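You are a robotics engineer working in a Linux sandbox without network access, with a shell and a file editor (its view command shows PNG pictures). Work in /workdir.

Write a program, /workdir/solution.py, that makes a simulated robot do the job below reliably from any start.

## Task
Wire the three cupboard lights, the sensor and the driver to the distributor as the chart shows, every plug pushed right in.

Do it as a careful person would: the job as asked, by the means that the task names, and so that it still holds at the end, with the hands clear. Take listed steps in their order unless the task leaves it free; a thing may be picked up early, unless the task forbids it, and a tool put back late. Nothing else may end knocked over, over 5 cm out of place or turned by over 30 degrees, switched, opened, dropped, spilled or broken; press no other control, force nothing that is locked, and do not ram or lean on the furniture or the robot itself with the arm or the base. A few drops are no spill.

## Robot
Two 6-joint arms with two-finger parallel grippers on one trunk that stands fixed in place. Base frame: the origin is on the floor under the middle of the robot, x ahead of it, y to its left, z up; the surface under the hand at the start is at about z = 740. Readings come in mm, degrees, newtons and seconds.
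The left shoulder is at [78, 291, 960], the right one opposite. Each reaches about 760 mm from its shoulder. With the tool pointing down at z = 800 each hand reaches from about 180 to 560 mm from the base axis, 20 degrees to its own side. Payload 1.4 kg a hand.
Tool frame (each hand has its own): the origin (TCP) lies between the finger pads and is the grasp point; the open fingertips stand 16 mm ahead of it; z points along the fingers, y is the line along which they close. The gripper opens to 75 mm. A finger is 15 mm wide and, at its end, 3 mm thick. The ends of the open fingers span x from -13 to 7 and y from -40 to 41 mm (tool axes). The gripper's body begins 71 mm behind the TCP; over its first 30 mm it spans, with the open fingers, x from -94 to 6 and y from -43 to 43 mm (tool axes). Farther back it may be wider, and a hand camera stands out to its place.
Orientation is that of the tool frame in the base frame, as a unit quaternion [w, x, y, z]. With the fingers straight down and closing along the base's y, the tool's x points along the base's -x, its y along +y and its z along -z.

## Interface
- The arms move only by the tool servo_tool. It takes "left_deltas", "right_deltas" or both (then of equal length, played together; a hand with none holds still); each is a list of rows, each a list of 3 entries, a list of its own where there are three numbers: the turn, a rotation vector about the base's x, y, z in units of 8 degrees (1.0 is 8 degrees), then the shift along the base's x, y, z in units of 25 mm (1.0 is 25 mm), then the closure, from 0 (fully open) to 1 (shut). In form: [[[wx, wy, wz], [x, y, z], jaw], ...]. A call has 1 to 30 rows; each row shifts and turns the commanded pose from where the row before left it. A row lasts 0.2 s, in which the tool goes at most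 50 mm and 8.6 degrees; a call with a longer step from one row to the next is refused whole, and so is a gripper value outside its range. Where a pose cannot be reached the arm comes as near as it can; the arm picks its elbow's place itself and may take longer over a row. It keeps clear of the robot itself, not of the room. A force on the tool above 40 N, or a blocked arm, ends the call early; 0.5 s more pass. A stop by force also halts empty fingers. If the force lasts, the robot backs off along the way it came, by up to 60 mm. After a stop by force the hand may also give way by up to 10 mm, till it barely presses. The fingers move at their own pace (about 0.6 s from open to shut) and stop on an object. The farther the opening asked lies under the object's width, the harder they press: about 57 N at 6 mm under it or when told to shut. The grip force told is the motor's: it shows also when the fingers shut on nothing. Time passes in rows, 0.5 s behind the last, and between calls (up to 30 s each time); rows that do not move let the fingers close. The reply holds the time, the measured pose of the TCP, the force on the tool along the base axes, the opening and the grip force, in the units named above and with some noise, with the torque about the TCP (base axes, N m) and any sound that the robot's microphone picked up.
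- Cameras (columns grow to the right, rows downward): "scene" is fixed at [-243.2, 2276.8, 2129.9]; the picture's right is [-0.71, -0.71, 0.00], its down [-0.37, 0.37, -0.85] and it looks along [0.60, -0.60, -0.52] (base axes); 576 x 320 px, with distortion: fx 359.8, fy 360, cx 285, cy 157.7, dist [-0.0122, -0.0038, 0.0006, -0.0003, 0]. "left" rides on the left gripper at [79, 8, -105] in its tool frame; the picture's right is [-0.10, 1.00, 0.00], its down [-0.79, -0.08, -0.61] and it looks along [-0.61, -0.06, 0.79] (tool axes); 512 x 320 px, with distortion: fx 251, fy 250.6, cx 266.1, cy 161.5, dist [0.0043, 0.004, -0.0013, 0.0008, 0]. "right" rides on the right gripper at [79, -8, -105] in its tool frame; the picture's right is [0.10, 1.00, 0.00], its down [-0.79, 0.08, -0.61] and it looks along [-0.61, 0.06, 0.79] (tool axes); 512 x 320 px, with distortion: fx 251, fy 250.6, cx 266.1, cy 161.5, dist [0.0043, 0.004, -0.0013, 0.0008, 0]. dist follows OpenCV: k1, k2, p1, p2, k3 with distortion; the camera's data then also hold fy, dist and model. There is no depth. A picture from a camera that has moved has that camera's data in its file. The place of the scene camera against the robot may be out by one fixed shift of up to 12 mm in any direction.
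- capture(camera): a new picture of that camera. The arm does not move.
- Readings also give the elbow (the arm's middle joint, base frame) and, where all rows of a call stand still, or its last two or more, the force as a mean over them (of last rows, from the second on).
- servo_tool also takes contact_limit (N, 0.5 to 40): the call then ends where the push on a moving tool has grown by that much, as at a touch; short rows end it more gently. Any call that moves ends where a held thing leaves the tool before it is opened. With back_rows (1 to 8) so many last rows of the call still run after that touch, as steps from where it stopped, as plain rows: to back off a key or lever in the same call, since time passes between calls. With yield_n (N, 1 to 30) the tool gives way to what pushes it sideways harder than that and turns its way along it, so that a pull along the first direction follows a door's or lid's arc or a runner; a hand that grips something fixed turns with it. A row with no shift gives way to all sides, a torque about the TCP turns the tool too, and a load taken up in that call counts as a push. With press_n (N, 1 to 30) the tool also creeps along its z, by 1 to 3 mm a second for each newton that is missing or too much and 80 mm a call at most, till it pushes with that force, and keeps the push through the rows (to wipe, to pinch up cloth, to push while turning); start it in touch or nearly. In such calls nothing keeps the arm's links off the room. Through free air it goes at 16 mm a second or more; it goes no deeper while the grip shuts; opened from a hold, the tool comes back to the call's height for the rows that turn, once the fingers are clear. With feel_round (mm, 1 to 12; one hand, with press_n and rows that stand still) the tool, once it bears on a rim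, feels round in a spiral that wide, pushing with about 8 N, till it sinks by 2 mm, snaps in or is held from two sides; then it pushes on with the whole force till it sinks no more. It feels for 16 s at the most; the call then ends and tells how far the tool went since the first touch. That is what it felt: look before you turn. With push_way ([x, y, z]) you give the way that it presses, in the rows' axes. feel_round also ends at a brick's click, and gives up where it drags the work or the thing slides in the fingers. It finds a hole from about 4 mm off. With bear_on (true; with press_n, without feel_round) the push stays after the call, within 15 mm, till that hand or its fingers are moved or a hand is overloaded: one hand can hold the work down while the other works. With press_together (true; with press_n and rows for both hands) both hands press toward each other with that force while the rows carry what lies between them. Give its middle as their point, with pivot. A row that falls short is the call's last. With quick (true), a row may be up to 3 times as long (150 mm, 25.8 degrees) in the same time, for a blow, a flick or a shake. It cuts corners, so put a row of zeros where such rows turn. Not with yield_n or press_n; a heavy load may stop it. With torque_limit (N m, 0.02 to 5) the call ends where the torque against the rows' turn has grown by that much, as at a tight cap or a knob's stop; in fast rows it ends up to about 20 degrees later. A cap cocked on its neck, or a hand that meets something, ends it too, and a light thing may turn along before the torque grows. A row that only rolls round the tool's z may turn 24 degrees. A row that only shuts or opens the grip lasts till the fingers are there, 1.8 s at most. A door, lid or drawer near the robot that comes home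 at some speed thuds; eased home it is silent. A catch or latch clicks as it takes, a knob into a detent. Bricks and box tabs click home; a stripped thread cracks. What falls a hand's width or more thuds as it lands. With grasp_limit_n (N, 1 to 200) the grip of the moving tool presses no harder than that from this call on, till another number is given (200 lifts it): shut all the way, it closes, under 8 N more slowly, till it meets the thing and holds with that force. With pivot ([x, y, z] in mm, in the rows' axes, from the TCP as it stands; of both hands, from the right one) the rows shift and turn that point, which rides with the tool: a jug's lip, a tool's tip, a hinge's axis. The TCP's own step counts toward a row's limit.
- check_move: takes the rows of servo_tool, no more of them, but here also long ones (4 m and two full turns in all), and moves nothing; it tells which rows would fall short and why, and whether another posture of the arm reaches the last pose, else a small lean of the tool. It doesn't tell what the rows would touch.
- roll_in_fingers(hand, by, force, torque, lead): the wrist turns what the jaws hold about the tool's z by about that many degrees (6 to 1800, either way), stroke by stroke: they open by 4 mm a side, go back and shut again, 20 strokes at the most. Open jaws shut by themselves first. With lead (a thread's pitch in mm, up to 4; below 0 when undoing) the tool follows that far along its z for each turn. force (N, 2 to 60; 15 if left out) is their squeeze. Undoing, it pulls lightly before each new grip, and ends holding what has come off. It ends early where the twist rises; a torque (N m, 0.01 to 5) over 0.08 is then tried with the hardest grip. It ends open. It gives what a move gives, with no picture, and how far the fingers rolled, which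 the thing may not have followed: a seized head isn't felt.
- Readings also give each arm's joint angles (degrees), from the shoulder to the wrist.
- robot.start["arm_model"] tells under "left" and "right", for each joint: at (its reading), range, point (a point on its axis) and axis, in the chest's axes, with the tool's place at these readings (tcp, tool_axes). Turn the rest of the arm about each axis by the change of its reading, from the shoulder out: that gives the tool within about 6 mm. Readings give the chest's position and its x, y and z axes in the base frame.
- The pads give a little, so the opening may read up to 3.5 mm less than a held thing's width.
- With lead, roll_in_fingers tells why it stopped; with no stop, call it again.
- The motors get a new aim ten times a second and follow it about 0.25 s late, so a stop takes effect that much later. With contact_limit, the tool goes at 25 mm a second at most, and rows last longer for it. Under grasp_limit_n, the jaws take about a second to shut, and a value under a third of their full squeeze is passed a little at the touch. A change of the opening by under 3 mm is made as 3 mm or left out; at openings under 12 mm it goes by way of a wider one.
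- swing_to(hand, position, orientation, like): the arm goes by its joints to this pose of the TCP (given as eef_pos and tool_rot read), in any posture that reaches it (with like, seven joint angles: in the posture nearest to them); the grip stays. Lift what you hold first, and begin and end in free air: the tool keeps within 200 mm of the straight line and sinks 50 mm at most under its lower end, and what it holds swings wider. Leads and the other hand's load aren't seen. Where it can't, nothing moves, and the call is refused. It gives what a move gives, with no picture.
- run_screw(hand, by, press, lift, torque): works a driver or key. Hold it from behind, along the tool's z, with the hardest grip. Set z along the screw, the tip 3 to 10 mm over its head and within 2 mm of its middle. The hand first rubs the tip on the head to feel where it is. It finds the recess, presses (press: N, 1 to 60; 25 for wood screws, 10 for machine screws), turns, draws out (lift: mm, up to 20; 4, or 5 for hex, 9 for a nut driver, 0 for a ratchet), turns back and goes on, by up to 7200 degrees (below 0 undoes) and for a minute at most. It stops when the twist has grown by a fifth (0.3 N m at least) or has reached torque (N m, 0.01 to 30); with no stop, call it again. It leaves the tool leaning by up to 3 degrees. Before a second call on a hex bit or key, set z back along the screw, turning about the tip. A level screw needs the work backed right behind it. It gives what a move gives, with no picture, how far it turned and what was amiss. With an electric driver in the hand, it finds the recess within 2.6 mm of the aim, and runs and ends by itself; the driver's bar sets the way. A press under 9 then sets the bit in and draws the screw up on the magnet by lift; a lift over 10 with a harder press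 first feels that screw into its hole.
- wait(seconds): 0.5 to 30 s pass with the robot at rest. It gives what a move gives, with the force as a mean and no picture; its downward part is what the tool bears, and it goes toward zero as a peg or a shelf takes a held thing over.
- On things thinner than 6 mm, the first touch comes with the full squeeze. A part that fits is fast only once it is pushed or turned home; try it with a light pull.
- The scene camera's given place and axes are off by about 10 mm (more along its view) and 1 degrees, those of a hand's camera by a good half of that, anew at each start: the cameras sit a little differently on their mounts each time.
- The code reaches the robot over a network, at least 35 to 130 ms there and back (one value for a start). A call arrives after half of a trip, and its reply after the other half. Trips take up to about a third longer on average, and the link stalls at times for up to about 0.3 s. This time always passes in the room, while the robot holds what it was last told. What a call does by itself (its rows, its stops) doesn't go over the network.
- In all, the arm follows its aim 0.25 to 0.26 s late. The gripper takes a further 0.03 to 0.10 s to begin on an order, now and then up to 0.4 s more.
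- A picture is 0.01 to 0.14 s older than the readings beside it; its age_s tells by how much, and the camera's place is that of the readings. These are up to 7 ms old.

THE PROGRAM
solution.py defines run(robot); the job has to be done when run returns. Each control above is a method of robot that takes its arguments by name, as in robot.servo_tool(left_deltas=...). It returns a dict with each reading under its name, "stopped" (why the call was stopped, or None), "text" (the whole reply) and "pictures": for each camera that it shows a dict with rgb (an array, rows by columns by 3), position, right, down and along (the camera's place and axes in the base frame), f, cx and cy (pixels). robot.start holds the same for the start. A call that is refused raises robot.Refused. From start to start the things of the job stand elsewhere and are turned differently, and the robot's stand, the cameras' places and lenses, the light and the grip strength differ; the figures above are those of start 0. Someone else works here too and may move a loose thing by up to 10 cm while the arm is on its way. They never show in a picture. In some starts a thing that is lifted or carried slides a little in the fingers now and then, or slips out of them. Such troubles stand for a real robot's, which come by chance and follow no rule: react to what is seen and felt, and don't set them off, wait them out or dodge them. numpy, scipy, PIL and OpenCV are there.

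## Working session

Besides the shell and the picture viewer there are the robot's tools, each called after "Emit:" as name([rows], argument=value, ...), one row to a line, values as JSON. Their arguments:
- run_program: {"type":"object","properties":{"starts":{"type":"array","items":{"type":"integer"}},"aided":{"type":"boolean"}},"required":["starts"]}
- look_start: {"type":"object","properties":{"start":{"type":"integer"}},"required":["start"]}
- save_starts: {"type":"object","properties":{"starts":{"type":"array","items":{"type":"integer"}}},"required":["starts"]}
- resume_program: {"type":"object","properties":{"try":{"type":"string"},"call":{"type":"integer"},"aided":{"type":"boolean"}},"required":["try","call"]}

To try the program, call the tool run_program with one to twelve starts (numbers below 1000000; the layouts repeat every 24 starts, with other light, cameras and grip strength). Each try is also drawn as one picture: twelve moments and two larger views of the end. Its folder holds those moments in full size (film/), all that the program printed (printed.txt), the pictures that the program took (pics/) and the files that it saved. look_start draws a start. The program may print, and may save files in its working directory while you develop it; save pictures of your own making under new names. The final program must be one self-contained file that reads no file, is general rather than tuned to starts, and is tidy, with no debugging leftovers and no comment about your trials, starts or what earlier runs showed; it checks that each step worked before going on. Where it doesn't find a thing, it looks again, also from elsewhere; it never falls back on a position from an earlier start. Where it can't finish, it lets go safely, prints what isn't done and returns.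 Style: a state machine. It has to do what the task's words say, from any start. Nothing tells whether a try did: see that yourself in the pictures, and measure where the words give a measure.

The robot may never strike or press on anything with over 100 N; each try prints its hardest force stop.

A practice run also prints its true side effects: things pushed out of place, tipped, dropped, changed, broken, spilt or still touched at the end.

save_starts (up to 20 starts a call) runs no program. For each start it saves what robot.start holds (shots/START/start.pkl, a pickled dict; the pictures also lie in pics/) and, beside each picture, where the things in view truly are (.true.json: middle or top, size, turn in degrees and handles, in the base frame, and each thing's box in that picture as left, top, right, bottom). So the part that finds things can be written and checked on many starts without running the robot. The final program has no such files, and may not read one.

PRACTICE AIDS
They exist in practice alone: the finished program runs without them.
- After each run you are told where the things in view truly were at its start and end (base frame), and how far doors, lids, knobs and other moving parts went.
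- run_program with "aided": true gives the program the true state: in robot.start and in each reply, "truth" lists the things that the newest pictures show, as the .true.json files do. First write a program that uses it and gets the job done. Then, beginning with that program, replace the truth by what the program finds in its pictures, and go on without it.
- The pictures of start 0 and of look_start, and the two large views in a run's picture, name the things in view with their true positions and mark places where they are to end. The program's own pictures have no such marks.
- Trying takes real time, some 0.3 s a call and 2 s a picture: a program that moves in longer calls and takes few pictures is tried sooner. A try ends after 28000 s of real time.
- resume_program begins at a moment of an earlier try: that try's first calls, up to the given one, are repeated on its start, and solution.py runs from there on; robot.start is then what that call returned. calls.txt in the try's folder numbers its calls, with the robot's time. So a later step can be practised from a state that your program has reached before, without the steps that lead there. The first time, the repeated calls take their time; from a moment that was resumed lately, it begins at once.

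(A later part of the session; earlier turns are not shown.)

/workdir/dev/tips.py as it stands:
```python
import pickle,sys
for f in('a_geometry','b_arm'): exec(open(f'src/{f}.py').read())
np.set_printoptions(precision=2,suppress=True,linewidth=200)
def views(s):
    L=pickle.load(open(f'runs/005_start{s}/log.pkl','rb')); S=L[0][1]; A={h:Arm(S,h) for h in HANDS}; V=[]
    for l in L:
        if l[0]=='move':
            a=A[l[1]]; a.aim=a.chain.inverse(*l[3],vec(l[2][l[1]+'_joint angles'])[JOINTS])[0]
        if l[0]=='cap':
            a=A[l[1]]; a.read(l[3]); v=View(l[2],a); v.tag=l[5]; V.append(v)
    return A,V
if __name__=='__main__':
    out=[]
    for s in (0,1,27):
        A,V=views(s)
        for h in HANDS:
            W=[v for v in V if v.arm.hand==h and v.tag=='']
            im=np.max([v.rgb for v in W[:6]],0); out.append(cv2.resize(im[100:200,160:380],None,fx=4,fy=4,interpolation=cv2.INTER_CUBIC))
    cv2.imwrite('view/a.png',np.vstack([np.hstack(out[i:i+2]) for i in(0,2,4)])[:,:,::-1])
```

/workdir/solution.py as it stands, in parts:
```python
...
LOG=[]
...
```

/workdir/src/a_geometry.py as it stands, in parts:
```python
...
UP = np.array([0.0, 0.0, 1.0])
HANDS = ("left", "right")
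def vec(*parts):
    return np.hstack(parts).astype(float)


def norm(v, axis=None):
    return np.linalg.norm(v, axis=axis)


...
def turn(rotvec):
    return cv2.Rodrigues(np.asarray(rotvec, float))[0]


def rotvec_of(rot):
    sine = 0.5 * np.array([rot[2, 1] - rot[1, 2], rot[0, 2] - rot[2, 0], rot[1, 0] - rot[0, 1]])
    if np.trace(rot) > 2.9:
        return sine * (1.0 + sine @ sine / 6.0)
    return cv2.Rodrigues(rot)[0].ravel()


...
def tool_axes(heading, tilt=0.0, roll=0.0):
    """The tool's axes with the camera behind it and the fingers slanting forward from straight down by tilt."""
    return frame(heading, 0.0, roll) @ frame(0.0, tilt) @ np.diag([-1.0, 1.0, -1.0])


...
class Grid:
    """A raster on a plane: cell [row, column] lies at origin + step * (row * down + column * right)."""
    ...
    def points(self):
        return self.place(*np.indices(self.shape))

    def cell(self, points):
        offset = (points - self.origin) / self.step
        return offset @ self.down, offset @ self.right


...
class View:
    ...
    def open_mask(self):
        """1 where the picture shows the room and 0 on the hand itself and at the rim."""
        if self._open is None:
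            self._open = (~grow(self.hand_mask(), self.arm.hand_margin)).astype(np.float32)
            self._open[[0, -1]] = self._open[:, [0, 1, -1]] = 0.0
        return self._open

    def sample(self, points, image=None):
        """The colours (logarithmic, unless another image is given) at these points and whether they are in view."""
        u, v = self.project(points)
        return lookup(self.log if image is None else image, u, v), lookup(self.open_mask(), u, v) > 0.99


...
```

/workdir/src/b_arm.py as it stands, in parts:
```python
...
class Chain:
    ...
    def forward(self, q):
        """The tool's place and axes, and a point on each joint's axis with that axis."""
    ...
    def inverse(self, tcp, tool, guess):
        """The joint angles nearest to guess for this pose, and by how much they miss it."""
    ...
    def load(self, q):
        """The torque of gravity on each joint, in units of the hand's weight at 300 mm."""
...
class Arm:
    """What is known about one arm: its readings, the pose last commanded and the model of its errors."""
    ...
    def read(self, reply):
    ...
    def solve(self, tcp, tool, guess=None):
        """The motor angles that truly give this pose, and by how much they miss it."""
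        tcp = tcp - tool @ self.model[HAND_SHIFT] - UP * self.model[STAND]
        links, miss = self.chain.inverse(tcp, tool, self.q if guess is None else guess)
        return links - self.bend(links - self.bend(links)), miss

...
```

```bash
cd /workdir && python3 - <<'E'
__name__='x'
exec(open('dev/tips.py').read())
for s in (0,1,27):
    L=pickle.load(open(f'runs/005_start{s}/log.pkl','rb')); S=L[0][1]; A={h:Arm(S,h) for h in HANDS}
    D={h:[] for h in HANDS}; W=vec(0.25,0.7,0.6,0.5,0.4,0.35); way={h:np.zeros(6) for h in HANDS}; prev={}
    for i,l in enumerate(L[:-1]):
        if l[0]=='move':
            h=l[1]; a=A[h]; p0,R0=a.chain.forward(a.aim)[:2]; p1,R1=l[3]; w=rotvec_of(R1@R0.T)
            for f in np.linspace(0,1,12)[1:]:
                q=a.chain.inverse(p0+(p1-p0)*f,turn(w*f)@R0,a.aim)[0]; way[h]=np.clip(way[h]+(q-a.aim)/W,-1,1); a.aim=q
            a.read(l[2]); q1=a.q.copy()
            if L[i+1][0]=='wait':
                a.read(L[i+1][1]); D[h].append((a.aim-a.q,way[h].copy(),a.chain.load(a.q),a.q-q1))
    for h in HANDS:
        lag,wy,ld,cr=map(np.array,zip(*D[h])); print(s,h,len(lag),'creep rms',cr.std(0))
        for j in range(6):
            M=np.c_[wy[:,j],np.ones(len(lag)),ld[:,j]-ld[:,j].mean(),wy[:,j]*(ld[:,j]-ld[:,j].mean())]
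            c=np.linalg.solve(M.T@M+1e-3*np.eye(4),M.T@lag[:,j]); r=lag[:,j]-M@c; print('   ',j,c,'load',ld[:,j].mean().round(2),ld[:,j].std().round(2),'res',r.std().round(3),(1.48*np.median(abs(r))).round(3))
E
grep -A26 "steps 0" runs/005_start0/printed.txt | cut -c1-150; grep -A6 creep runs/005_start0/printed.txt
```

```text
0 left 46 creep rms [0.03 0.02 0.01 0.03 0.02 0.04]
    0 [ 0.22 -0.01  0.    0.  ] load 0.0 0.0 res 0.154 0.154
    1 [ 0.74 -0.11 -0.04  0.12] load 2.16 0.59 res 0.227 0.231
    2 [ 0.52 -0.22 -0.05  0.19] load 1.39 0.11 res 0.333 0.366
    3 [ 0.48  0.23 -0.56  0.83] load 0.02 0.06 res 0.328 0.322
    4 [ 0.38 -0.05 -2.04 -0.2 ] load 0.0 0.02 res 0.189 0.192
    5 [ 0.37  0.03 -3.09 -0.7 ] load 0.0 0.0 res 0.189 0.179
0 right 45 creep rms [0.03 0.06 0.04 0.05 0.03 0.06]
    0 [ 0.17 -0.17  0.    0.  ] load 0.0 0.0 res 0.147 0.175
    1 [ 0.73 -0.03 -0.29  0.14] load 2.14 0.65 res 0.206 0.25
    2 [0.59 0.36 2.16 0.7 ] load 1.42 0.08 res 0.415 0.452
    3 [ 0.37 -0.47 -1.35  0.57] load 0.03 0.08 res 0.415 0.478
    4 [ 0.44 -0.07 -0.27 -1.3 ] load 0.01 0.04 res 0.169 0.156
    5 [ 0.34 -0.35 -0.44  0.41] load -0.0 0.0 res 0.227 0.252
1 left 46 creep rms [0.02 0.03 0.05 0.03 0.02 0.03]
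    0 [0.3 0.  0.  0. ] load 0.0 0.0 res 0.278 0.297
    1 [ 0.61 -0.08  0.14  0.14] load 2.16 0.58 res 0.254 0.247
    2 [ 0.46 -0.21 -0.17  0.28] load 1.38 0.11 res 0.392 0.352
    3 [ 0.44  0.01 -0.2  -0.13] load 0.02 0.06 res 0.39 0.398
    4 [ 0.38 -0.04  2.86 -0.41] load 0.0 0.02 res 0.188 0.217
    5 [ 0.4  -0.03 -1.46  0.78] load 0.0 0.0 res 0.309 0.249
1 right 45 creep rms [0.03 0.03 0.02 0.04 0.08 0.05]
    0 [ 0.33 -0.31  0.    0.  ] load 0.0 0.0 res 0.236 0.199
    1 [ 0.81 -0.31 -0.34  0.24] load 2.15 0.65 res 0.292 0.242
    2 [0.68 0.6  2.35 2.04] load 1.42 0.09 res 0.536 0.678
    3 [ 0.56 -0.41 -0.81  1.41] load 0.03 0.08 res 0.517 0.602
    4 [ 0.46 -0.1   1.37 -1.09] load 0.01 0.04 res 0.176 0.152
    5 [ 0.43 -0.54 -1.    0.42] load -0.0 0.0 res 0.285 0.287
27 left 46 creep rms [0.03 0.09 0.12 0.03 0.02 0.03]
    0 [0.21 0.06 0.   0.  ] load 0.0 0.0 res 0.12 0.081
    1 [ 0.7  -0.12 -0.02  0.18] load 2.16 0.59 res 0.21 0.203
    2 [ 0.6  -0.24 -0.31  0.42] load 1.38 0.11 res 0.298 0.28
    3 [ 0.47  0.19  0.3  -0.4 ] load 0.02 0.06 res 0.232 0.265
    4 [ 0.46 -0.07 -0.49 -0.29] load 0.0 0.02 res 0.136 0.107
    5 [0.42 0.03 0.45 0.53] load 0.0 0.0 res 0.218 0.209
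27 right 45 creep rms [0.03 0.06 0.08 0.04 0.02 0.04]
    0 [ 0.31 -0.27  0.    0.  ] load 0.0 0.0 res 0.175 0.148
    1 [ 0.71 -0.24 -0.33  0.16] load 2.14 0.65 res 0.233 0.21
    2 [0.63 0.53 2.47 0.5 ] load 1.42 0.09 res 0.542 0.604
    3 [ 0.41 -0.39 -0.62  1.26] load 0.03 0.08 res 0.433 0.42
    4 [ 0.52 -0.07 -0.29 -0.75] load 0.01 0.04 res 0.169 0.166
    5 [ 0.38 -0.46 -0.78  2.46] load -0.0 0.0 res 0.199 0.194
steps 0
1 [436.4 102.6 814.4] [-4.6  2.6 -0.6] [0.1 0.4 0. ] [-1.8, 0.2, -0.5]
1 [437.1 102.7 814.5] [-4.9  2.7 -0.5] [0.1 0.3 0. ] [-3.2, 2.0, -0.9]
1 [439.7 101.4 815.6] [-3.3  1.4  0.6] [-0.1  0.   0.1] [-2.9, 1.3, -1.0]
1 [440.  101.7 815.6] [-4.   1.7  0.6] [-0.1  0.   0.1] [-2.9, 1.7, 1.4]
1 [442.2 100.9 815.8] [-2.8  0.9  0.8] [-0.1 -0.1  0.1] [-3.3, 1.7, 0.7]
1 [443.5 100.3 816. ] [-2.5  0.3  1. ] [-0.3 -0.2  0.2] [-3.0, 2.2, 0.2]
1 [444.5 100.2 816.4] [-2.5  0.2  1.4] [-0.3 -0.4  0.2] [-3.4, 2.1, 0.4]
-1 [444.5 100.1 816.2] [-1.5  0.1  1.2] [-0.3 -0.3  0.2] [-2.1, 1.3, 1.2]
-1 [444.4 100.1 816.3] [-0.6  0.1  1.3] [-0.3 -0.3  0.2] [-0.7, 1.0, -0.1]
-1 [444.2  99.7 816.3] [ 0.2 -0.3  1.3] [-0.2 -0.4  0.1] [0.3, 0.8, 1.2]
-1 [444.   99.6 816.2] [ 1.  -0.4  1.2] [-0.2 -0.3  0.1] [0.8, -1.0, 1.2]
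-1 [443.9  99.6 816.2] [ 1.9 -0.4  1.2] [-0.2 -0.3  0.1] [1.4, -0.7, 0.4]
-1 [440.8 100.6 813.9] [-0.2  0.6 -1.1] [0. 0. 0.] [2.0, -0.9, -0.4]
-1 [439.2 101.7 812.5] [-0.8  1.7 -2.5] [0.1 0.4 0. ] [-0.5, 0.6, 0.4]
-1 [439.  101.4 812.6] [ 0.   1.4 -2.4] [0.1 0.4 0. ] [1.7, -0.9, 0.3]
-1 [437.1 102.1 810.8] [-0.9  2.1 -4.2] [ 0.2  0.6 -0.1] [2.1, -1.2, -0.8]
-1 [435.3 102.3 809.7] [-1.7  2.3 -5.3] [ 0.5  0.8 -0.1] [3.1, -1.8, -0.7]
-1 [434.2 102.1 809.1] [-1.8  2.1 -5.9] [ 0.4  0.9 -0.1] [3.4, -1.5, -0.4]
-1 [433.1 102.8 809.6] [-1.9  2.8 -5.4] [ 0.4  0.9 -0.1] [2.2, -1.8, -0.3]
1 [433.2 102.6 809.6] [-2.8  2.6 -5.4] [ 0.4  0.9 -0.1] [2.9, -2.3, 0.6]
1 [433.3 102.7 809.5] [-3.7  2.7 -5.5] [ 0.4  0.9 -0.1] [1.4, 0.5, -1.2]
1 [433.5 103.  809.4] [-4.5  3.  -5.6] [ 0.5  0.9 -0.1] [-0.1, 0.8, -0.9]
1 [434.  102.9 809.6] [-5.   2.9 -5.4] [ 0.5  0.8 -0.1] [-1.9, 1.7, -0.4]
1 [434.7 103.1 809.9] [-5.3  3.1 -5.1] [ 0.4  0.7 -0. ] [-2.0, 0.9, -0.8]
steps 1
1 [434.8 103.1 810. ] [-5.2  2.1 -5. ] [ 0.4  0.7 -0. ] [-1.7, 0.9, -0.3]
creep
(array([-4.6,  3.5, -0.1]), array([0.2, 0.5, 0. ]), [-4.5, 2.4, 1.0])
(array([-4.2,  2.9, -0.2]), array([0.1, 0.4, 0. ]), [-1.9, 2.4, 1.7])
(array([-4.1,  2.8, -0.2]), array([0.1, 0.4, 0. ]), [-2.6, 2.7, 0.9])
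(array([-4. ,  2.7, -0.2]), array([0.1, 0.4, 0. ]), [-2.3, 1.2, 0.7])
(array([-3.9,  2.7, -0.2]), array([0.1, 0.4, 0. ]), [-1.3, 1.1, 0.6])
steps 0
```

```bash
cd /workdir && cat > dev/lag.py <<'E'
__name__='x'
exec(open('dev/tips.py').read())
for s in (0,1,27):
    L=pickle.load(open(f'runs/005_start{s}/log.pkl','rb')); S=L[0][1]; A={h:Arm(S,h) for h in HANDS}
    D={h:[] for h in HANDS}; W=vec(0.25,0.7,0.6,0.5,0.4,0.35); way={h:np.zeros(6) for h in HANDS}; prev={}
    for i,l in enumerate(L[:-1]):
        if l[0]=='move':
            h=l[1]; a=A[h]; p0,R0=a.chain.forward(a.aim)[:2]; p1,R1=l[3]; w=rotvec_of(R1@R0.T)
            for f in np.linspace(0,1,12)[1:]:
                q=a.chain.inverse(p0+(p1-p0)*f,turn(w*f)@R0,a.aim)[0]; way[h]=np.clip(way[h]+(q-a.aim)/W,-1,1); a.aim=q
            if L[i+1][0]=='wait':
                a.read(L[i+1][1]); at,rot,points,axes=a.chain.forward(a.q)
                Ji=np.linalg.inv(np.vstack([np.cross(axes,at-points).T*np.pi/180,(axes@rot).T]))
                D[h].append((a.aim-a.q,way[h].copy(),a.chain.load(a.q),Ji))
    for h in HANDS:
        lag,wy,ld,Ji=map(np.array,zip(*D[h])); n=len(lag)
        M=np.concatenate([wy[:,:,None]*np.eye(6),Ji,(ld[:,:,None]*np.eye(6))[:,:,1:3],((wy*(ld-ld.mean(0)))[:,:,None]*np.eye(6))[:,:,1:2]],2).reshape(n*6,-1)
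        c=np.linalg.solve(M.T@M+1e-3*np.eye(M.shape[1]),M.T@lag.ravel()); r=(lag.ravel()-M@c).reshape(n,6)
        print(s,h,'w',c[:6],'d',c[6:12],'load',c[12:],'res',r.std(0))
        if s==1 and h=='right': print(r[:,2],r[:,0])
E
python3 dev/lag.py
```

```text
0 left w [0.22 0.75 0.53 0.51 0.37 0.37] d [ 0.33  0.    0.89  0.08  0.02 -0.1 ] load [-0.04 -0.03  0.11] res [0.15 0.2  0.31 0.32 0.19 0.2 ]
0 right w [0.15 0.71 0.54 0.39 0.43 0.34] d [ 0.34 -1.42 -1.27 -0.06 -0.13 -0.11] load [-0.02 -0.03  0.14] res [0.18 0.19 0.32 0.37 0.18 0.27]
1 left w [0.31 0.64 0.45 0.4  0.35 0.39] d [ 0.62 -0.5   0.71  0.06 -0.19  0.06] load [-0.02 -0.06  0.14] res [0.28 0.25 0.38 0.38 0.19 0.3 ]
1 right w [0.29 0.8  0.62 0.56 0.43 0.44] d [-0.08 -2.11 -1.16 -0.11 -0.07 -0.19] load [-0.09  0.04  0.23] res [0.23 0.28 0.43 0.43 0.17 0.32]
[ 0.1  -0.5  -0.21 -0.44 -0.21 -1.23 -0.45 -0.04  0.28 -0.08  0.3   0.05  0.52 -0.47 -0.11 -0.05 -0.42 -0.3  -0.12 -0.1   0.52  0.55 -0.21 -0.27 -0.36  0.52  0.25 -0.29  0.62  0.39 -0.11  0.22  0.56
 -0.54 -0.01  0.98  0.79 -0.18  0.05  0.15 -0.9  -0.16  0.39  0.35  0.01] [ 0.28  0.22  0.13  0.03 -0.35  0.05 -0.28  0.34  0.2   0.14  0.86 -0.1  -0.    0.16  0.07  0.06  0.47 -0.07 -0.14 -0.21 -0.04  0.1  -0.02 -0.14  0.19  0.14 -0.01 -0.19 -0.09  0.07 -0.31 -0.13 -0.08
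 -0.1  -0.28 -0.2   0.2   0.17  0.4   0.04  0.11 -0.2   0.25 -0.16 -0.17]
27 left w [0.21 0.71 0.6  0.46 0.46 0.42] d [-0.25 -0.54  1.09  0.1  -0.02  0.02] load [-0.   -0.1   0.18] res [0.12 0.18 0.29 0.23 0.13 0.22]
27 right w [0.25 0.7  0.58 0.41 0.51 0.39] d [-0.77 -2.35 -0.89 -0.07 -0.08 -0.11] load [ 0.01 -0.09  0.16] res [0.18 0.19 0.3  0.33 0.16 0.28]
```

```bash
cd /workdir && cat > dev/exp4.py <<'E'
import pickle
def run(robot):
    A={h:Arm(robot.start,h) for h in HANDS}; LOG=[('start',{k:v for k,v in robot.start.items()})]; rng=np.random.default_rng(0)
    def servo(a,aims,tag='',jaw=0.,**kw):
        P=[a.chain.forward(q)[:2] for q in [a.aim]+list(aims)]
        rows=[[list(np.degrees(rotvec_of(b[1]@p[1].T))/8),list((b[0]-p[0])/25),jaw] for p,b in zip(P,P[1:])]
        r=robot.servo_tool(**{a.hand+'_deltas':rows},**kw); a.aim=aims[-1].copy(); a.read(r); LOG.append((tag,a.hand,np.array(aims),a.q.copy(),r,kw)); return r
    def move(a,p,R,tag='',n=None,**kw):
        q=a.chain.inverse(vec(p),R,a.aim)[0]; p0,R0=a.chain.forward(a.aim)[:2]
        n=n or int(2+max(norm(p0-p)/22,np.degrees(norm(rotvec_of(R@R0.T)))/4.5))
        return servo(a,[a.aim+(q-a.aim)*(1-np.cos(np.pi*k/n))/2 for k in range(1,n+1)],tag,**kw)
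    l,r=A['left'],A['right']
    move(r,[230,-430,1000],tool_axes(-30)); move(l,[400,200,850],tool_axes(0,30)); q0=l.aim.copy()
    for k in range(60):
        servo(l,[q0+rng.uniform(-1.5,1.5,6)],'big')
    for k in range(12):
        d=rng.choice([-1,1],6)
        for s in (0.5,0.4,0.3,0.2,0.2,0.1,0.1,0.1,0.1): servo(l,[l.aim+d*s],'ramp')
    move(l,[300,200,900],tool_axes(0,30))
    for k in range(12):
        move(l,[rng.uniform(300,420),rng.uniform(100,350),rng.uniform(820,900)],tool_axes(rng.uniform(-40,40),rng.uniform(0,30)),'long')
    # stops
    move(l,[250,480,900],tool_axes(0,0)); move(l,[260,480,790],tool_axes(0,0),'above')
    move(l,[260,480,730],tool_axes(0,0),'touch',n=20,contact_limit=8,jaw=1.)
    for k in range(2): servo(l,[l.aim],'still',jaw=1.)
    l.aim=l.q.copy(); p,R=l.chain.forward(l.aim)[:2]
    for k in range(1,9): move(l,p+UP*2*k,R,'up',n=1,jaw=1.)
    servo(l,[l.aim]*10,'press',press_n=10,push_way=[0,0,-1],jaw=1.)
    for k in range(2): servo(l,[l.aim],'still',jaw=1.)
    l.aim=l.q.copy(); p,R=l.chain.forward(l.aim)[:2]
    for k in range(1,9): move(l,p+UP*2*k,R,'up',n=1,jaw=1.)
    move(l,p+UP*80,R,'up',jaw=1.)
    pickle.dump(LOG,open('log.pkl','wb'))
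E
cat src/a_geometry.py src/b_arm.py dev/exp4.py > solution.py
```

```text
(no output)
```

Emit:
run_program(starts=[0,3])

```text
start 0: the program ran to its end; ended at 209 s after 208 calls; force stops 0; side effects: none; picture: runs/007_start0/film.png
truly, at the start (base frame, mm): white lead middle [280.0, 91.0, 742.0]; white plug middle [305.0, 326.0, 746.0], turned -90.0 degrees; white plug middle [257.0, -144.0, 746.0], turned 74.0 degrees; white lead middle [370.0, 23.0, 742.0]; white plug middle [360.0, 259.0, 746.0], turned -43.0 degrees; white plug middle [378.0, -213.0, 746.0], turned 49.0 degrees; white lead middle [387.0, 132.0, 742.0]; white plug middle [361.0, 367.0, 746.0], turned -106.0 degrees; white plug middle [412.0, -103.0, 746.0], turned 77.0 degrees; black lead middle [470.0, 166.0, 743.0]; black plug middle [469.0, 319.0, 746.0], turned -112.0 degrees; black plug middle [469.0, 12.0, 746.0], turned 101.0 degrees; red lead middle [401.0, -192.0, 747.0]; red plug middle [294.0, -222.0, 746.0], turned -170.0 degrees
truly, at the end (base frame, mm): white lead middle [280.0, 91.0, 742.0]; white plug middle [305.0, 326.0, 746.0], turned -90.0 degrees; white plug middle [257.0, -144.0, 746.0], turned 74.0 degrees; white lead middle [370.0, 23.0, 742.0]; white plug middle [360.0, 259.0, 746.0], turned -43.0 degrees; white plug middle [378.0, -213.0, 746.0], turned 49.0 degrees; white lead middle [387.0, 132.0, 742.0]; white plug middle [361.0, 367.0, 746.0], turned -106.0 degrees; white plug middle [412.0, -103.0, 746.0], turned 77.0 degrees; black lead middle [470.0, 166.0, 743.0]; red lead middle [401.0, -192.0, 747.0]; red plug middle [294.0, -222.0, 746.0], turned -170.0 degrees; blue rag middle [38.0, -629.0, 843.0], its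 own corners [[142.0, -509.0, 843.0], [-75.0, -523.0, 844.0], [-63.0, -742.0, 843.0], [155.0, -729.0, 844.0]], 100% lying open

start 3: the program ran to its end; ended at 188 s after 208 calls; force stops 0; side effects: none; picture: runs/007_start3/film.png
truly, at the start (base frame, mm): white lead middle [288.0, 134.0, 742.0]; white plug middle [303.0, 369.0, 746.0], turned -87.0 degrees; white plug middle [275.0, -102.0, 746.0], turned 76.0 degrees; white lead middle [331.0, 143.0, 742.0]; white plug middle [340.0, 379.0, 746.0], turned -101.0 degrees; white plug middle [323.0, -93.0, 746.0], turned 68.0 degrees; white lead middle [372.0, 145.0, 742.0]; white plug middle [371.0, 381.0, 746.0], turned -111.0 degrees; white plug middle [373.0, -92.0, 746.0], turned 73.0 degrees; black lead middle [466.0, 146.0, 743.0]; black plug middle [457.0, 299.0, 746.0], turned -109.0 degrees; black plug middle [472.0, -8.0, 746.0], turned 104.0 degrees; red lead middle [413.0, -193.0, 747.0]; red plug middle [312.0, -223.0, 746.0], turned 51.0 degrees
truly, at the end (base frame, mm): white lead middle [288.0, 134.0, 742.0]; white plug middle [303.0, 369.0, 746.0], turned -87.0 degrees; white plug middle [275.0, -102.0, 746.0], turned 76.0 degrees; white lead middle [331.0, 143.0, 742.0]; white plug middle [340.0, 379.0, 746.0], turned -101.0 degrees; white plug middle [323.0, -93.0, 746.0], turned 68.0 degrees; white lead middle [372.0, 145.0, 742.0]; white plug middle [371.0, 381.0, 746.0], turned -111.0 degrees; white plug middle [373.0, -92.0, 746.0], turned 73.0 degrees; black lead middle [466.0, 146.0, 743.0]; black plug middle [457.0, 299.0, 746.0], turned -109.0 degrees; black plug middle [472.0, -8.0, 746.0], turned 104.0 degrees; red lead middle [413.0, -193.0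, 747.0]; red plug middle [312.0, -223.0, 746.0], turned 51.0 degrees; blue rag middle [38.0, -629.0, 843.0], its own corners [[142.0, -509.0, 843.0], [-75.0, -523.0, 844.0], [-63.0, -742.0, 843.0], [155.0, -729.0, 844.0]], 100% lying open
```

```bash
cd /workdir && cat > dev/lag2.py <<'E'
__name__='x'
exec(open('dev/tips.py').read())
for s in (0,3):
    L=pickle.load(open(f'runs/007_start{s}/log.pkl','rb')); a=Arm(L[0][1],'left'); L=L[2:]
    B=[l for l in L if l[0]=='big']; aim=np.array([l[2][-1] for l in B]); q=np.array([l[3] for l in B]); lag=aim-q; dq=np.diff(q,axis=0); lag=lag[1:]
    for j in range(6):
        print(s,j,'+',lag[dq[:,j]>.15,j].mean().round(2),lag[dq[:,j]>.15,j].std().round(2),'-',lag[dq[:,j]<-.15,j].mean().round(2),lag[dq[:,j]<-.15,j].std().round(2),'still',lag[abs(dq[:,j])<.15,j].min().round(2),lag[abs(dq[:,j])<.15,j].max().round(2))
    R=[l for l in L if l[0]=='ramp']; aim=np.array([l[2][-1] for l in R]); q=np.array([l[3] for l in R])
    for k in range(1,7):
        print(k,' | '.join(' '.join(f'{x:5.2f}' for x in (q[9*k:9*k+9,j]-q[9*k-1,j])) +f' lag {(aim-q)[9*k+8,j]:5.2f}' for j in (0,1,2)))
    for l in L:
        if l[0]=='long': print('long',l[2][-1]-l[3],np.sign(l[2][-1]-l[2][-3]))
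    for l in L:
        if l[0] in('above','touch','still','up','press'):
            print(l[0],a.chain.forward(l[2][-1])[0],l[4]['left_eef_pos'],l[4]['left_ft_force'],l[4]['t'],l[4]['stopped'],l[4]['text'][:150].replace('\n','/') if l[0] in('touch','press') else '')
E
python3 dev/lag2.py
```

```text
0 0 + 0.19 0.14 - -0.23 0.11 still -0.06 0.28
0 1 + 0.66 0.17 - -0.69 0.13 still -0.88 0.81
0 2 + 0.31 0.17 - -0.62 0.29 still -0.93 0.54
0 3 + 0.44 0.28 - -0.49 0.2 still -0.86 0.52
0 4 + 0.37 0.14 - -0.27 0.17 still -0.34 0.39
0 5 + 0.27 0.13 - -0.26 0.12 still -0.36 0.44
1  0.24  0.67  1.13  1.23  1.54  1.60  1.67  1.68  1.70 lag  0.46 |  0.05  0.00 -0.01 -0.27 -0.70 -0.67 -0.68 -0.68 -0.85 lag -0.67 | -0.41 -0.79 -1.03 -1.28 -1.30 -1.57 -2.02 -2.04 -2.06 lag -0.30
2 -0.09 -0.33 -0.47 -0.81 -0.96 -1.07 -1.26 -1.30 -1.38 lag -0.16 |  0.05  0.05  0.03  0.14  0.34  0.42  0.65  0.64  0.86 lag  0.47 | -0.34 -0.65 -0.74 -0.94 -1.44 -1.46 -1.56 -1.58 -1.94 lag -0.36
3  0.20  0.43  0.73  0.97  1.22  1.29  1.49  1.49  1.67 lag  0.18 | -0.05 -0.07 -0.06 -0.16 -0.71 -0.72 -0.71 -0.88 -0.89 lag -0.64 |  0.03  0.41  0.42  0.42  1.29  1.27  1.29  1.33  1.34 lag  0.30
4  0.47  0.84  1.07  1.36  1.56  1.54  1.82  1.94  2.02 lag  0.15 | -0.32 -0.95 -1.34 -1.39 -1.63 -1.92 -2.02 -2.00 -2.17 lag -0.47 |  0.23  1.11  1.44  1.45  1.52  1.78  2.00  1.99  2.16 lag  0.14
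5 -0.31 -0.74 -1.02 -1.29 -1.38 -1.49 -1.50 -1.69 -1.79 lag -0.05 |  0.07  0.03  0.27  0.36  0.57  0.62  0.78  1.05  1.04 lag  0.50 | -0.03 -0.14 -0.57 -0.70 -0.79 -1.04 -1.20 -1.61 -1.62 lag -0.24
6  0.30  0.40  0.81  1.12  1.34  1.41  1.52  1.68  1.72 lag  0.22 |  0.52  0.91  1.10  1.30  1.32  1.53  1.53  1.79  1.92 lag  0.57 |  0.01  0.13  0.37  0.91  0.91  1.00  1.21  1.27  1.40 lag  0.36
long [ 0.18  0.98 -0.78  0.52 -0.34 -0.06] [-1.  1. -1.  1. -1. -1.]
long [ 0.23 -0.6   0.46 -0.73  0.37 -0.1 ] [ 1. -1.  1. -1.  1. -1.]
long [ 0.02 -0.34  0.7  -0.66 -0.09  0.2 ] [-1. -1.  1. -1. -1. -1.]
long [-0.18  0.71 -0.73  0.52  0.27  0.37] [-1.  1. -1.  1.  1.  1.]
long [ 0.15  0.61 -0.66  0.48 -0.58 -0.36] [ 1.  1. -1.  1. -1. -1.]
long [ 0.26 -0.29  0.32 -0.46  0.3   0.5 ] [ 1. -1.  1. -1.  1.  1.]
long [ 0.32  1.12 -1.12  0.82  0.38  0.74] [ 1.  1. -1.  1.  1.  1.]
long [ 0.4  -0.65 -0.23  0.23  0.4   0.86] [ 1. -1.  1.  1.  1.  1.]
long [ 0.37  0.55  0.62 -1.    0.48  0.53] [ 1.  1.  1. -1.  1.  1.]
long [-0.11 -0.28  0.47 -0.67 -0.22 -0.2 ] [-1. -1.  1. -1. -1. -1.]
long [ 0.38  0.84 -0.67 -0.56 -0.35 -0.25] [ 1.  1. -1. -1. -1. -1.]
long [-0.1   0.7  -0.54  0.28  0.41  0.6 ] [-1.  1. -1.  1.  1.  1.]
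above [260. 480. 790.] [260.6, 484.0, 794.7] [0.1, 0.2, 2.6] 183.4 None 
touch [260. 480. 730.] [261.9, 484.7, 756.7] [0.3, 0.8, 0.5] 187.5 stopped in row 15 (left hand): the force on the tool changed by as much as was asked; the commanded pose now lies on the row's line, as far along as the tool got t: 187.5/left_eef_pos: [261.9, 484.7, 756.7]/left_tool_rot: [0.002, 0.002, 1.0, 0.004]/left_ft_force: [0.3, 0.8, 0.5]/left_ft_torque: [-0.03, 0.04, -0
still [260. 480. 730.] [261.9, 484.7, 756.7] [0.7, 0.3, 0.4] 188.3 None 
still [260. 480. 730.] [261.9, 484.7, 756.7] [0.3, 0.5, 1.4] 189.2 None 
up [262.02 484.67 758.67] [261.9, 484.4, 757.0] [0.2, 1.2, -0.7] 190.0 None 
up [262.02 484.67 760.67] [261.3, 484.4, 757.0] [0.7, 0.7, -0.7] 190.8 None 
up [262.02 484.67 762.67] [260.5, 483.6, 758.5] [1.0, 0.2, -2.3] 191.7 None 
up [262.02 484.67 764.67] [260.4, 483.4, 759.6] [0.7, 0.4, -1.8] 192.5 None 
up [262.02 484.67 766.67] [260.2, 483.6, 761.7] [0.1, 0.7, -2.0] 193.4 None 
up [262.02 484.67 768.67] [260.0, 483.0, 763.9] [0.6, -0.2, -1.1] 194.2 None 
up [262.02 484.67 770.67] [259.2, 482.4, 765.3] [-1.4, 0.0, -1.2] 195.2 None 
up [262.02 484.67 772.67] [258.6, 482.1, 767.3] [-0.3, 1.1, -1.3] 196.1 None 
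press [262.02 484.67 772.67] [263.4, 486.0, 755.6] [-0.9, -1.2, 11.2] 198.7 None t: 198.7/left_eef_pos: [263.4, 486.0, 755.6]/left_tool_rot: [0.004, 0.002, 1.0, 0.006]/left_ft_force: [-0.9, -1.2, 11.2]/left_mean force: [-0.97, -0.8
still [262.02 484.67 772.67] [263.4, 486.1, 755.6] [-1.1, -1.3, 11.7] 199.6 None 
still [262.02 484.67 772.67] [263.4, 486.1, 755.6] [-1.4, -0.9, 10.5] 200.4 None 
up [263.42 486.07 757.52] [263.4, 486.1, 755.6] [-2.1, -1.8, 10.7] 201.2 None 
up [263.42 486.07 759.52] [263.4, 486.1, 755.8] [-0.2, -1.8, 7.9] 202.1 None 
up [263.42 486.07 761.52] [263.4, 486.1, 756.0] [0.1, -1.6, 7.8] 202.9 None 
up [263.42 486.07 763.52] [263.5, 486.3, 756.0] [-1.0, -0.5, 4.6] 203.7 None 
up [263.42 486.07 765.52] [263.5, 486.2, 756.2] [0.1, -0.1, 3.1] 204.6 None 
up [263.42 486.07 767.52] [263.4, 486.2, 756.3] [0.0, -0.1, 1.9] 205.4 None 
up [263.42 486.07 769.52] [263.3, 486.0, 756.5] [0.3, -0.3, 2.0] 206.2 None 
up [263.42 486.07 771.52] [263.1, 485.8, 757.0] [0.9, -0.2, -0.7] 207.1 None 
up [263.42 486.07 835.52] [259.6, 482.4, 817.1] [0.2, 0.5, -2.1] 208.5 None 
3 0 + 0.23 0.17 - -0.2 0.19 still 0.01 0.47
3 1 + 0.54 0.17 - -0.65 0.19 still -1.02 0.76
3 2 + 0.32 0.33 - -0.71 0.31 still -0.97 0.79
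3 3 + 0.45 0.36 - -0.31 0.35 still -0.81 0.64
3 4 + 0.31 0.19 - -0.28 0.16 still -0.43 0.46
3 5 + 0.29 0.22 - -0.33 0.2 still -0.32 0.64
1  0.32  0.76  1.21  1.48  1.78  1.76  1.82  2.02  2.02 lag  0.24 | -0.03 -0.10 -0.08 -0.08 -0.07 -0.22 -0.42 -0.60 -0.84 lag -0.63 | -0.49 -0.98 -1.45 -1.58 -2.18 -2.18 -2.19 -2.18 -2.23 lag -0.27
2 -0.25 -0.41 -0.68 -0.79 -1.12 -1.31 -1.39 -1.51 -1.71 lag -0.05 |  0.03  0.03  0.20  0.22  0.35  0.43  0.41  0.69  0.93 lag  0.44 | -0.24 -0.95 -1.25 -1.23 -1.25 -1.38 -1.37 -1.47 -1.67 lag -0.60
3  0.18  0.37  0.78  1.10  1.17  1.42  1.59  1.60  1.54 lag  0.41 | -0.08 -0.11 -0.20 -0.19 -0.68 -0.67 -0.63 -0.77 -0.80 lag -0.76 |  0.01  0.03  0.41  0.40  0.63  0.69  0.68  0.81  0.90 lag  0.49
4  0.59  0.92  1.24  1.36  1.59  1.83  1.94  2.04  2.19 lag  0.22 | -0.58 -1.27 -1.39 -1.74 -1.90 -2.01 -2.03 -2.10 -2.17 lag -0.59 |  0.72  1.20  1.44  1.77  1.79  1.90  2.10  2.09  2.13 lag  0.36
5 -0.31 -0.71 -0.92 -1.07 -1.24 -1.32 -1.34 -1.45 -1.32 lag -0.46 |  0.07  0.05  0.17  0.61  0.64  0.64  0.87  0.86  1.00 lag  0.41 | -0.04 -0.12 -0.35 -0.83 -0.94 -0.95 -1.01 -1.03 -1.32 lag -0.32
6 -0.08  0.22  0.38  0.49  0.71  0.80  0.96  1.07  1.20 lag  0.34 |  0.24  0.70  0.86  1.25  1.49  1.60  1.65  1.74  1.95 lag  0.46 | -0.01  0.19  0.49  0.58  0.58  0.80  1.00  1.01  1.02 lag  0.66
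long [ 0.04  0.89 -0.72  0.42 -0.61 -0.54] [-1.  1. -1.  1. -1. -1.]
long [ 0.41 -0.7   0.48 -0.6   0.5  -0.26] [ 1. -1.  1. -1.  1. -1.]
long [-0.27 -0.59  0.64 -0.1  -0.39 -0.38] [-1. -1.  1. -1. -1. -1.]
long [ 0.02  0.3  -0.61  0.59  0.47  0.57] [-1.  1. -1.  1.  1.  1.]
long [ 0.35  0.47 -0.73  0.73 -0.36 -0.35] [ 1.  1. -1.  1. -1. -1.]
long [ 0.41 -0.53  0.96 -0.99  0.57  0.79] [ 1. -1.  1. -1.  1.  1.]
long [ 0.24  0.66 -0.78  0.72  0.37  0.55] [ 1.  1. -1.  1.  1.  1.]
long [ 0.51 -0.78 -0.17  0.01  0.61  0.86] [ 1. -1.  1.  1.  1.  1.]
long [ 0.41  0.69  0.28 -0.57  0.49  0.73] [ 1.  1.  1. -1.  1.  1.]
long [-0.14 -0.51  0.85 -0.67 -0.54 -0.21] [-1. -1.  1. -1. -1. -1.]
long [ 0.19  0.59 -1.24  0.18 -0.56 -0.36] [ 1.  1. -1. -1. -1. -1.]
long [-0.21  0.84 -0.92  0.52  0.46  0.62] [-1.  1. -1.  1.  1.  1.]
above [260. 480. 790.] [260.1, 484.1, 793.8] [-0.1, 0.2, 1.6] 165.6 None 
touch [260. 480. 730.] [261.7, 484.8, 756.7] [0.3, 0.0, -0.2] 169.6 stopped in row 15 (left hand): the force on the tool changed by as much as was asked; the commanded pose now lies on the row's line, as far along as the tool got t: 169.6/left_eef_pos: [261.7, 484.8, 756.7]/left_tool_rot: [0.002, 0.002, 1.0, 0.005]/left_ft_force: [0.3, 0.0, -0.2]/left_ft_torque: [0.01, 0.05, -0
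still [260. 480. 730.] [261.8, 484.8, 756.7] [0.1, -0.1, 1.2] 170.3 None 
still [260. 480. 730.] [261.8, 484.8, 756.7] [-0.3, -0.2, 0.8] 171.1 None 
up [261.96 484.75 758.82] [261.6, 484.9, 756.8] [-0.6, 0.1, 0.5] 171.8 None 
up [261.96 484.75 760.82] [261.0, 484.7, 757.1] [0.1, 0.8, -1.6] 172.6 None 
up [261.96 484.75 762.82] [260.5, 484.3, 758.7] [0.8, 0.0, -2.5] 173.3 None 
up [261.96 484.75 764.82] [259.4, 483.3, 761.0] [0.1, -0.2, -1.3] 174.0 None 
up [261.96 484.75 766.82] [259.6, 483.6, 762.4] [0.2, 0.0, -0.7] 174.8 None 
up [261.96 484.75 768.82] [259.4, 482.5, 763.5] [0.4, 0.7, -1.6] 175.5 None 
up [261.96 484.75 770.82] [259.3, 481.5, 765.5] [-0.2, 0.5, -1.6] 176.3 None 
up [261.96 484.75 772.82] [259.0, 482.1, 766.9] [0.3, 0.6, -2.5] 177.0 None 
press [261.96 484.75 772.82] [264.1, 485.8, 756.4] [-1.3, -1.0, 11.4] 179.6 None t: 179.6/left_eef_pos: [264.1, 485.8, 756.4]/left_tool_rot: [0.005, 0.002, 1.0, 0.008]/left_ft_force: [-1.3, -1.0, 11.4]/left_mean force: [-0.93, -0.8
still [261.96 484.75 772.82] [264.1, 485.8, 756.4] [-0.9, -1.8, 10.4] 180.3 None 
still [261.96 484.75 772.82] [264.1, 485.8, 756.4] [-1.5, -1.6, 10.4] 181.1 None 
up [264.23 485.85 758.31] [264.2, 485.6, 756.6] [-0.3, -0.1, 7.8] 181.8 None 
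up [264.23 485.85 760.31] [264.1, 485.8, 756.6] [-1.6, 0.3, 8.3] 182.6 None 
up [264.23 485.85 762.31] [264.1, 485.8, 756.7] [-1.0, 0.3, 6.5] 183.3 None 
up [264.23 485.85 764.31] [264.1, 485.9, 756.8] [-0.3, 0.1, 5.3] 184.1 None 
up [264.23 485.85 766.31] [264.0, 485.9, 756.9] [0.8, 0.3, 4.3] 184.8 None 
up [264.23 485.85 768.31] [264.2, 485.8, 756.9] [0.8, 0.0, 2.2] 185.6 None 
up [264.23 485.85 770.31] [263.8, 486.1, 757.1] [-0.1, -0.1, -0.4] 186.3 None 
up [264.23 485.85 772.31] [262.8, 485.4, 757.1] [-0.4, 0.9, -0.9] 187.1 None 
up [264.24 485.85 836.31] [260.0, 481.4, 818.2] [-0.9, 1.1, -3.2] 188.4 None 
```

```bash
cd /workdir && cat > dev/lag3.py <<'E'
__name__='x'
exec(open('dev/tips.py').read())
for s in (0,3):
    L=pickle.load(open(f'runs/007_start{s}/log.pkl','rb')); a=Arm(L[0][1],'left'); L=L[2:]
    B=[l for l in L if l[0] in('big','ramp','long')]; T=[]
    for l in B:
        at,rot,P,Ax=a.chain.forward(l[3]); T.append(np.cross(Ax,at-P)@vec(l[4]['left_ft_force'])/1000+Ax@vec(l[4]['left_ft_torque']))
    T=np.array(T); lag=np.array([l[2][-1]-l[3] for l in B])
    for j in range(6):
        c=np.polyfit(lag[:,j],T[:,j],1); print(s,j,'Nm/deg',c.round(4),'res deg',((T[:,j]-np.polyval(c,lag[:,j]))/c[0]).std().round(2),'lag sd',lag[:,j].std().round(2))
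    print([l for l in L if l[0]=='press'][0][4]['text'])
    print([l for l in L if l[0]=='ramp'][0][4]['text'])
    q=np.array([l[3] for l in B if l[0]!='long'])
    for j in range(6):
        per=np.linspace(0.3,3,500); z=np.abs(np.exp(2j*np.pi*q[:,j][:,None]/per).mean(0)); 
        zz=np.abs((np.exp(2j*np.pi*q[:,j][:,None]/per)*(lag[:len(q),j]-lag[:len(q),j].mean())[:,None]).mean(0))
        print(j,per[z.argmax()].round(2),z.max().round(2),per[zz.argmax()].round(2),zz.max().round(2))
E
python3 dev/lag3.py
```

```text
0 0 Nm/deg [-0.67  0.03] res deg 0.28 lag sd 0.22
0 1 Nm/deg [-0.23  0.09] res deg 1.71 lag sd 0.58
0 2 Nm/deg [-1.43 -0.11] res deg 0.37 lag sd 0.46
0 3 Nm/deg [0.01 0.03] res deg 68.05 lag sd 0.49
0 4 Nm/deg [ 0.02 -0.01] res deg 4.57 lag sd 0.34
0 5 Nm/deg [-0.07  0.  ] res deg 0.77 lag sd 0.33
t: 198.7
left_eef_pos: [263.4, 486.0, 755.6]
left_tool_rot: [0.004, 0.002, 1.0, 0.006]
left_ft_force: [-0.9, -1.2, 11.2]
left_mean force: [-0.97, -0.82, 6.19]
left_ft_torque: [-0.04, -0.1, -0.05]
left_finger_gap: 0.0
left_grasp_force: 40.9
left_joint angles: [-36.8, 28.7, 0.0, 125.9, 24.6, 90.3, -36.9]
left_elbow: [177.9, 387.9, 1191.9]
right_eef_pos: [229.3, -430.1, 999.7]
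right_tool_rot: [-0.005, 0.258, 0.966, 0.0]
right_ft_force: [-0.5, -0.4, -0.1]
right_mean force: [-0.04, 0.05, -0.14]
right_ft_torque: [0.01, 0.01, 0.01]
right_finger_gap: 75.2
right_grasp_force: 0.1
right_joint angles: [-36.2, -2.7, 0.0, 102.8, 80.3, 90.1, -6.2]
right_elbow: [66.0, -304.0, 1223.9]
left joints allow a turn about the tool's z of: [80.0, -160.0]
chest position: [-0.1, -0.1, 960.1]
chest axes: [[1.0, 0.0, 0.0001], [0.0, 1.0, 0.0002], [-0.0001, -0.0002, 1.0]]
t: 59.2
left_eef_pos: [391.9, 207.5, 845.1]
left_tool_rot: [0.241, 0.005, 0.97, 0.008]
left_ft_force: [-1.0, -0.5, -0.9]
left_ft_torque: [-0.04, -0.09, 0.01]
left_finger_gap: 75.2
left_grasp_force: 0.1
left_joint angles: [18.0, 10.0, 0.0, 127.7, 15.8, 99.0, 15.4]
left_elbow: [123.0, 280.1, 1220.2]
right_eef_pos: [229.7, -430.2, 999.2]
right_tool_rot: [-0.006, 0.259, 0.966, 0.001]
right_ft_force: [1.3, -1.4, 0.1]
right_ft_torque: [-0.05, 0.04, -0.03]
right_finger_gap: 75.2
right_grasp_force: 0.0
right_joint angles: [-36.1, -2.4, 0.0, 102.7, 80.4, 90.2, -6.1]
right_elbow: [67.0, -304.9, 1224.1]
left joints allow a turn about the tool's z of: [140.0, -100.0]
chest position: [-0.0, 0.1, 960.1]
chest axes: [[1.0, 0.0, 0.0], [0.0, 1.0, 0.0], [0.0, 0.0, 1.0]]
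0 1.05 0.22 1.37 0.04
1 3.0 0.48 0.74 0.05
2 0.39 0.22 3.0 0.09
3 0.35 0.22 0.99 0.1
4 3.0 0.34 2.12 0.1
5 2.21 0.21 2.06 0.07
3 0 Nm/deg [-0.39  0.02] res deg 0.55 lag sd 0.25
3 1 Nm/deg [-0.15  0.1 ] res deg 2.76 lag sd 0.56
3 2 Nm/deg [-1.21 -0.02] res deg 0.5 lag sd 0.53
3 3 Nm/deg [0.09 0.05] res deg 5.94 lag sd 0.5
3 4 Nm/deg [ 0.02 -0.  ] res deg 6.16 lag sd 0.4
3 5 Nm/deg [-0.06 -0.  ] res deg 0.87 lag sd 0.38
t: 179.6
left_eef_pos: [264.1, 485.8, 756.4]
left_tool_rot: [0.005, 0.002, 1.0, 0.008]
left_ft_force: [-1.3, -1.0, 11.4]
left_mean force: [-0.93, -0.81, 6.47]
left_ft_torque: [-0.04, -0.06, -0.03]
left_finger_gap: 0.0
left_grasp_force: 36.4
left_joint angles: [-36.6, 28.5, 0.0, 125.9, 24.6, 90.4, -36.8]
left_elbow: [177.0, 387.0, 1192.0]
right_eef_pos: [232.6, -430.7, 999.0]
right_tool_rot: [0.001, 0.26, 0.966, -0.002]
right_ft_force: [-0.4, -0.1, -0.3]
right_mean force: [-0.14, 0.01, 0.07]
right_ft_torque: [-0.04, 0.01, -0.01]
right_finger_gap: 75.0
right_grasp_force: 0.0
right_joint angles: [-35.9, -2.6, 0.0, 102.8, 79.6, 90.2, -5.8]
right_elbow: [65.8, -305.0, 1224.1]
left joints allow a turn about the tool's z of: [80.0, -160.0]
chest position: [-0.0, -0.1, 960.0]
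chest axes: [[1.0, 0.0, 0.0001], [0.0, 1.0, 0.0002], [-0.0001, -0.0002, 1.0]]
t: 52.7
left_eef_pos: [391.1, 207.8, 843.0]
left_tool_rot: [0.24, 0.001, 0.971, 0.008]
left_ft_force: [-0.9, 0.0, 0.0]
left_ft_torque: [-0.08, -0.01, 0.06]
left_finger_gap: 75.0
left_grasp_force: 0.1
left_joint angles: [17.9, 10.2, 0.0, 128.2, 15.2, 99.0, 15.6]
left_elbow: [123.1, 278.9, 1219.9]
right_eef_pos: [233.1, -431.7, 998.5]
right_tool_rot: [0.0, 0.26, 0.966, -0.002]
right_ft_force: [0.4, -1.0, 0.3]
right_ft_torque: [-0.07, 0.01, -0.05]
right_finger_gap: 75.0
right_grasp_force: 0.1
right_joint angles: [-35.9, -2.4, 0.0, 102.7, 79.5, 90.2, -5.9]
right_elbow: [67.1, -305.1, 1224.1]
left joints allow a turn about the tool's z of: [140.0, -100.0]
chest position: [0.1, 0.1, 960.0]
chest axes: [[1.0, 0.0, 0.0], [0.0, 1.0, 0.0], [0.0, 0.0, 1.0]]
0 1.07 0.21 3.0 0.04
1 3.0 0.46 0.58 0.08
2 2.5 0.25 0.71 0.09
3 0.62 0.21 0.33 0.1
4 3.0 0.38 2.09 0.11
5 3.0 0.17 0.95 0.06
```

```bash
cd /workdir
cat > dev/ortho.py <<'E'
__name__='x'
exec(open('dev/tips.py').read())
s=int(sys.argv[1]); A,V=views(s); V=[v for v in V if v.tag=='']; P=pickle.load(open(f'dev/pose{s}.pkl','rb')); W=[]
for v,(eye,axes,sl,n) in zip(V,P):
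    v.arm.hand_margin=14; v.open_mask(); v.eye,v.axes=eye,axes
    if n>30: W.append(v)
def ortho(pts,sel=lambda v:True):
    S=[]
    for v in W:
        if not sel(v): continue
        c,ok=v.sample(pts,v.rgb.astype('f4')); c[~ok]=np.nan; S.append(c)
    return np.nan_to_num(np.nanmedian(S,0))
import warnings; warnings.simplefilter('ignore')
k=2.5
top=ortho(Grid((620,390,float(sys.argv[2])),(-1,0,0),(0,-1,0),(int(160*k),int(680*k)),1/k).points(),lambda v:v.eye[2]>930)
fr=ortho(Grid((float(sys.argv[3]),390,810),(0,0,-1),(0,-1,0),(int(80*k),int(680*k)),1/k).points(),lambda v:v.eye[2]<950 and v.eye[0]<380)
im=np.clip(np.vstack([top,fr])*1.3,0,255).astype('u1')
im[::4,::125]=(255,255,0); im[::25,::6]=(255,255,0)
cv2.imwrite('view/a.png',im[:,:,::-1])
E
python3 dev/ortho.py 0 785 478
```

```text
(no output)
```

View /workdir/view/a.png

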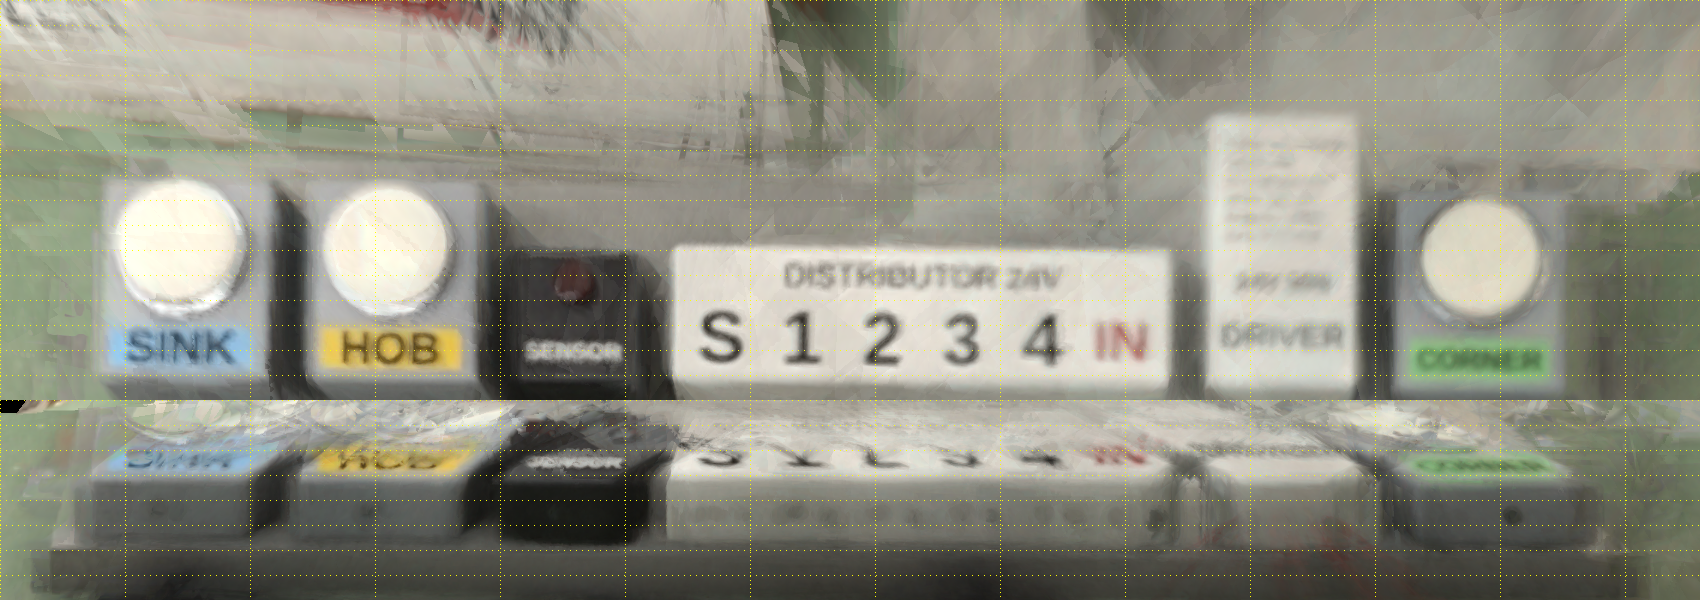

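```bash
cd /workdir && cat > dev/ortho2.py <<'E'
exec(open('dev/ortho.py').read().split('k=2.5')[0])
import json,glob
k=2
g=Grid((500,440,746),(-1,0,0),(0,-1,0),(int(290*k),int(760*k)),1/k)
top=ortho(g.points(),lambda v:v.eye[2]>930)
fr=[ortho(Grid((x,390,795),(0,0,-1),(0,-1,0),(int(60*k),int(760*k)),1/k).points(),lambda v:v.eye[2]<950 and v.eye[0]<380) for x in (464,468,472)]
im=np.clip(np.vstack([top]+fr)*1.3,0,255).astype('u1')
for f in glob.glob(f'shots/{s}/pics/*.true.json'):
    for t in json.load(open(f))['things']:
        if 'plug' in t['name']:
            r,c=g.cell(vec(t['centre'])); cv2.circle(im,(int(c),int(r)),3,(255,0,255),-1)
cv2.imwrite('view/a.png',im[:,:,::-1])
E
python3 dev/ortho2.py 0
```

```text
(no output)
```

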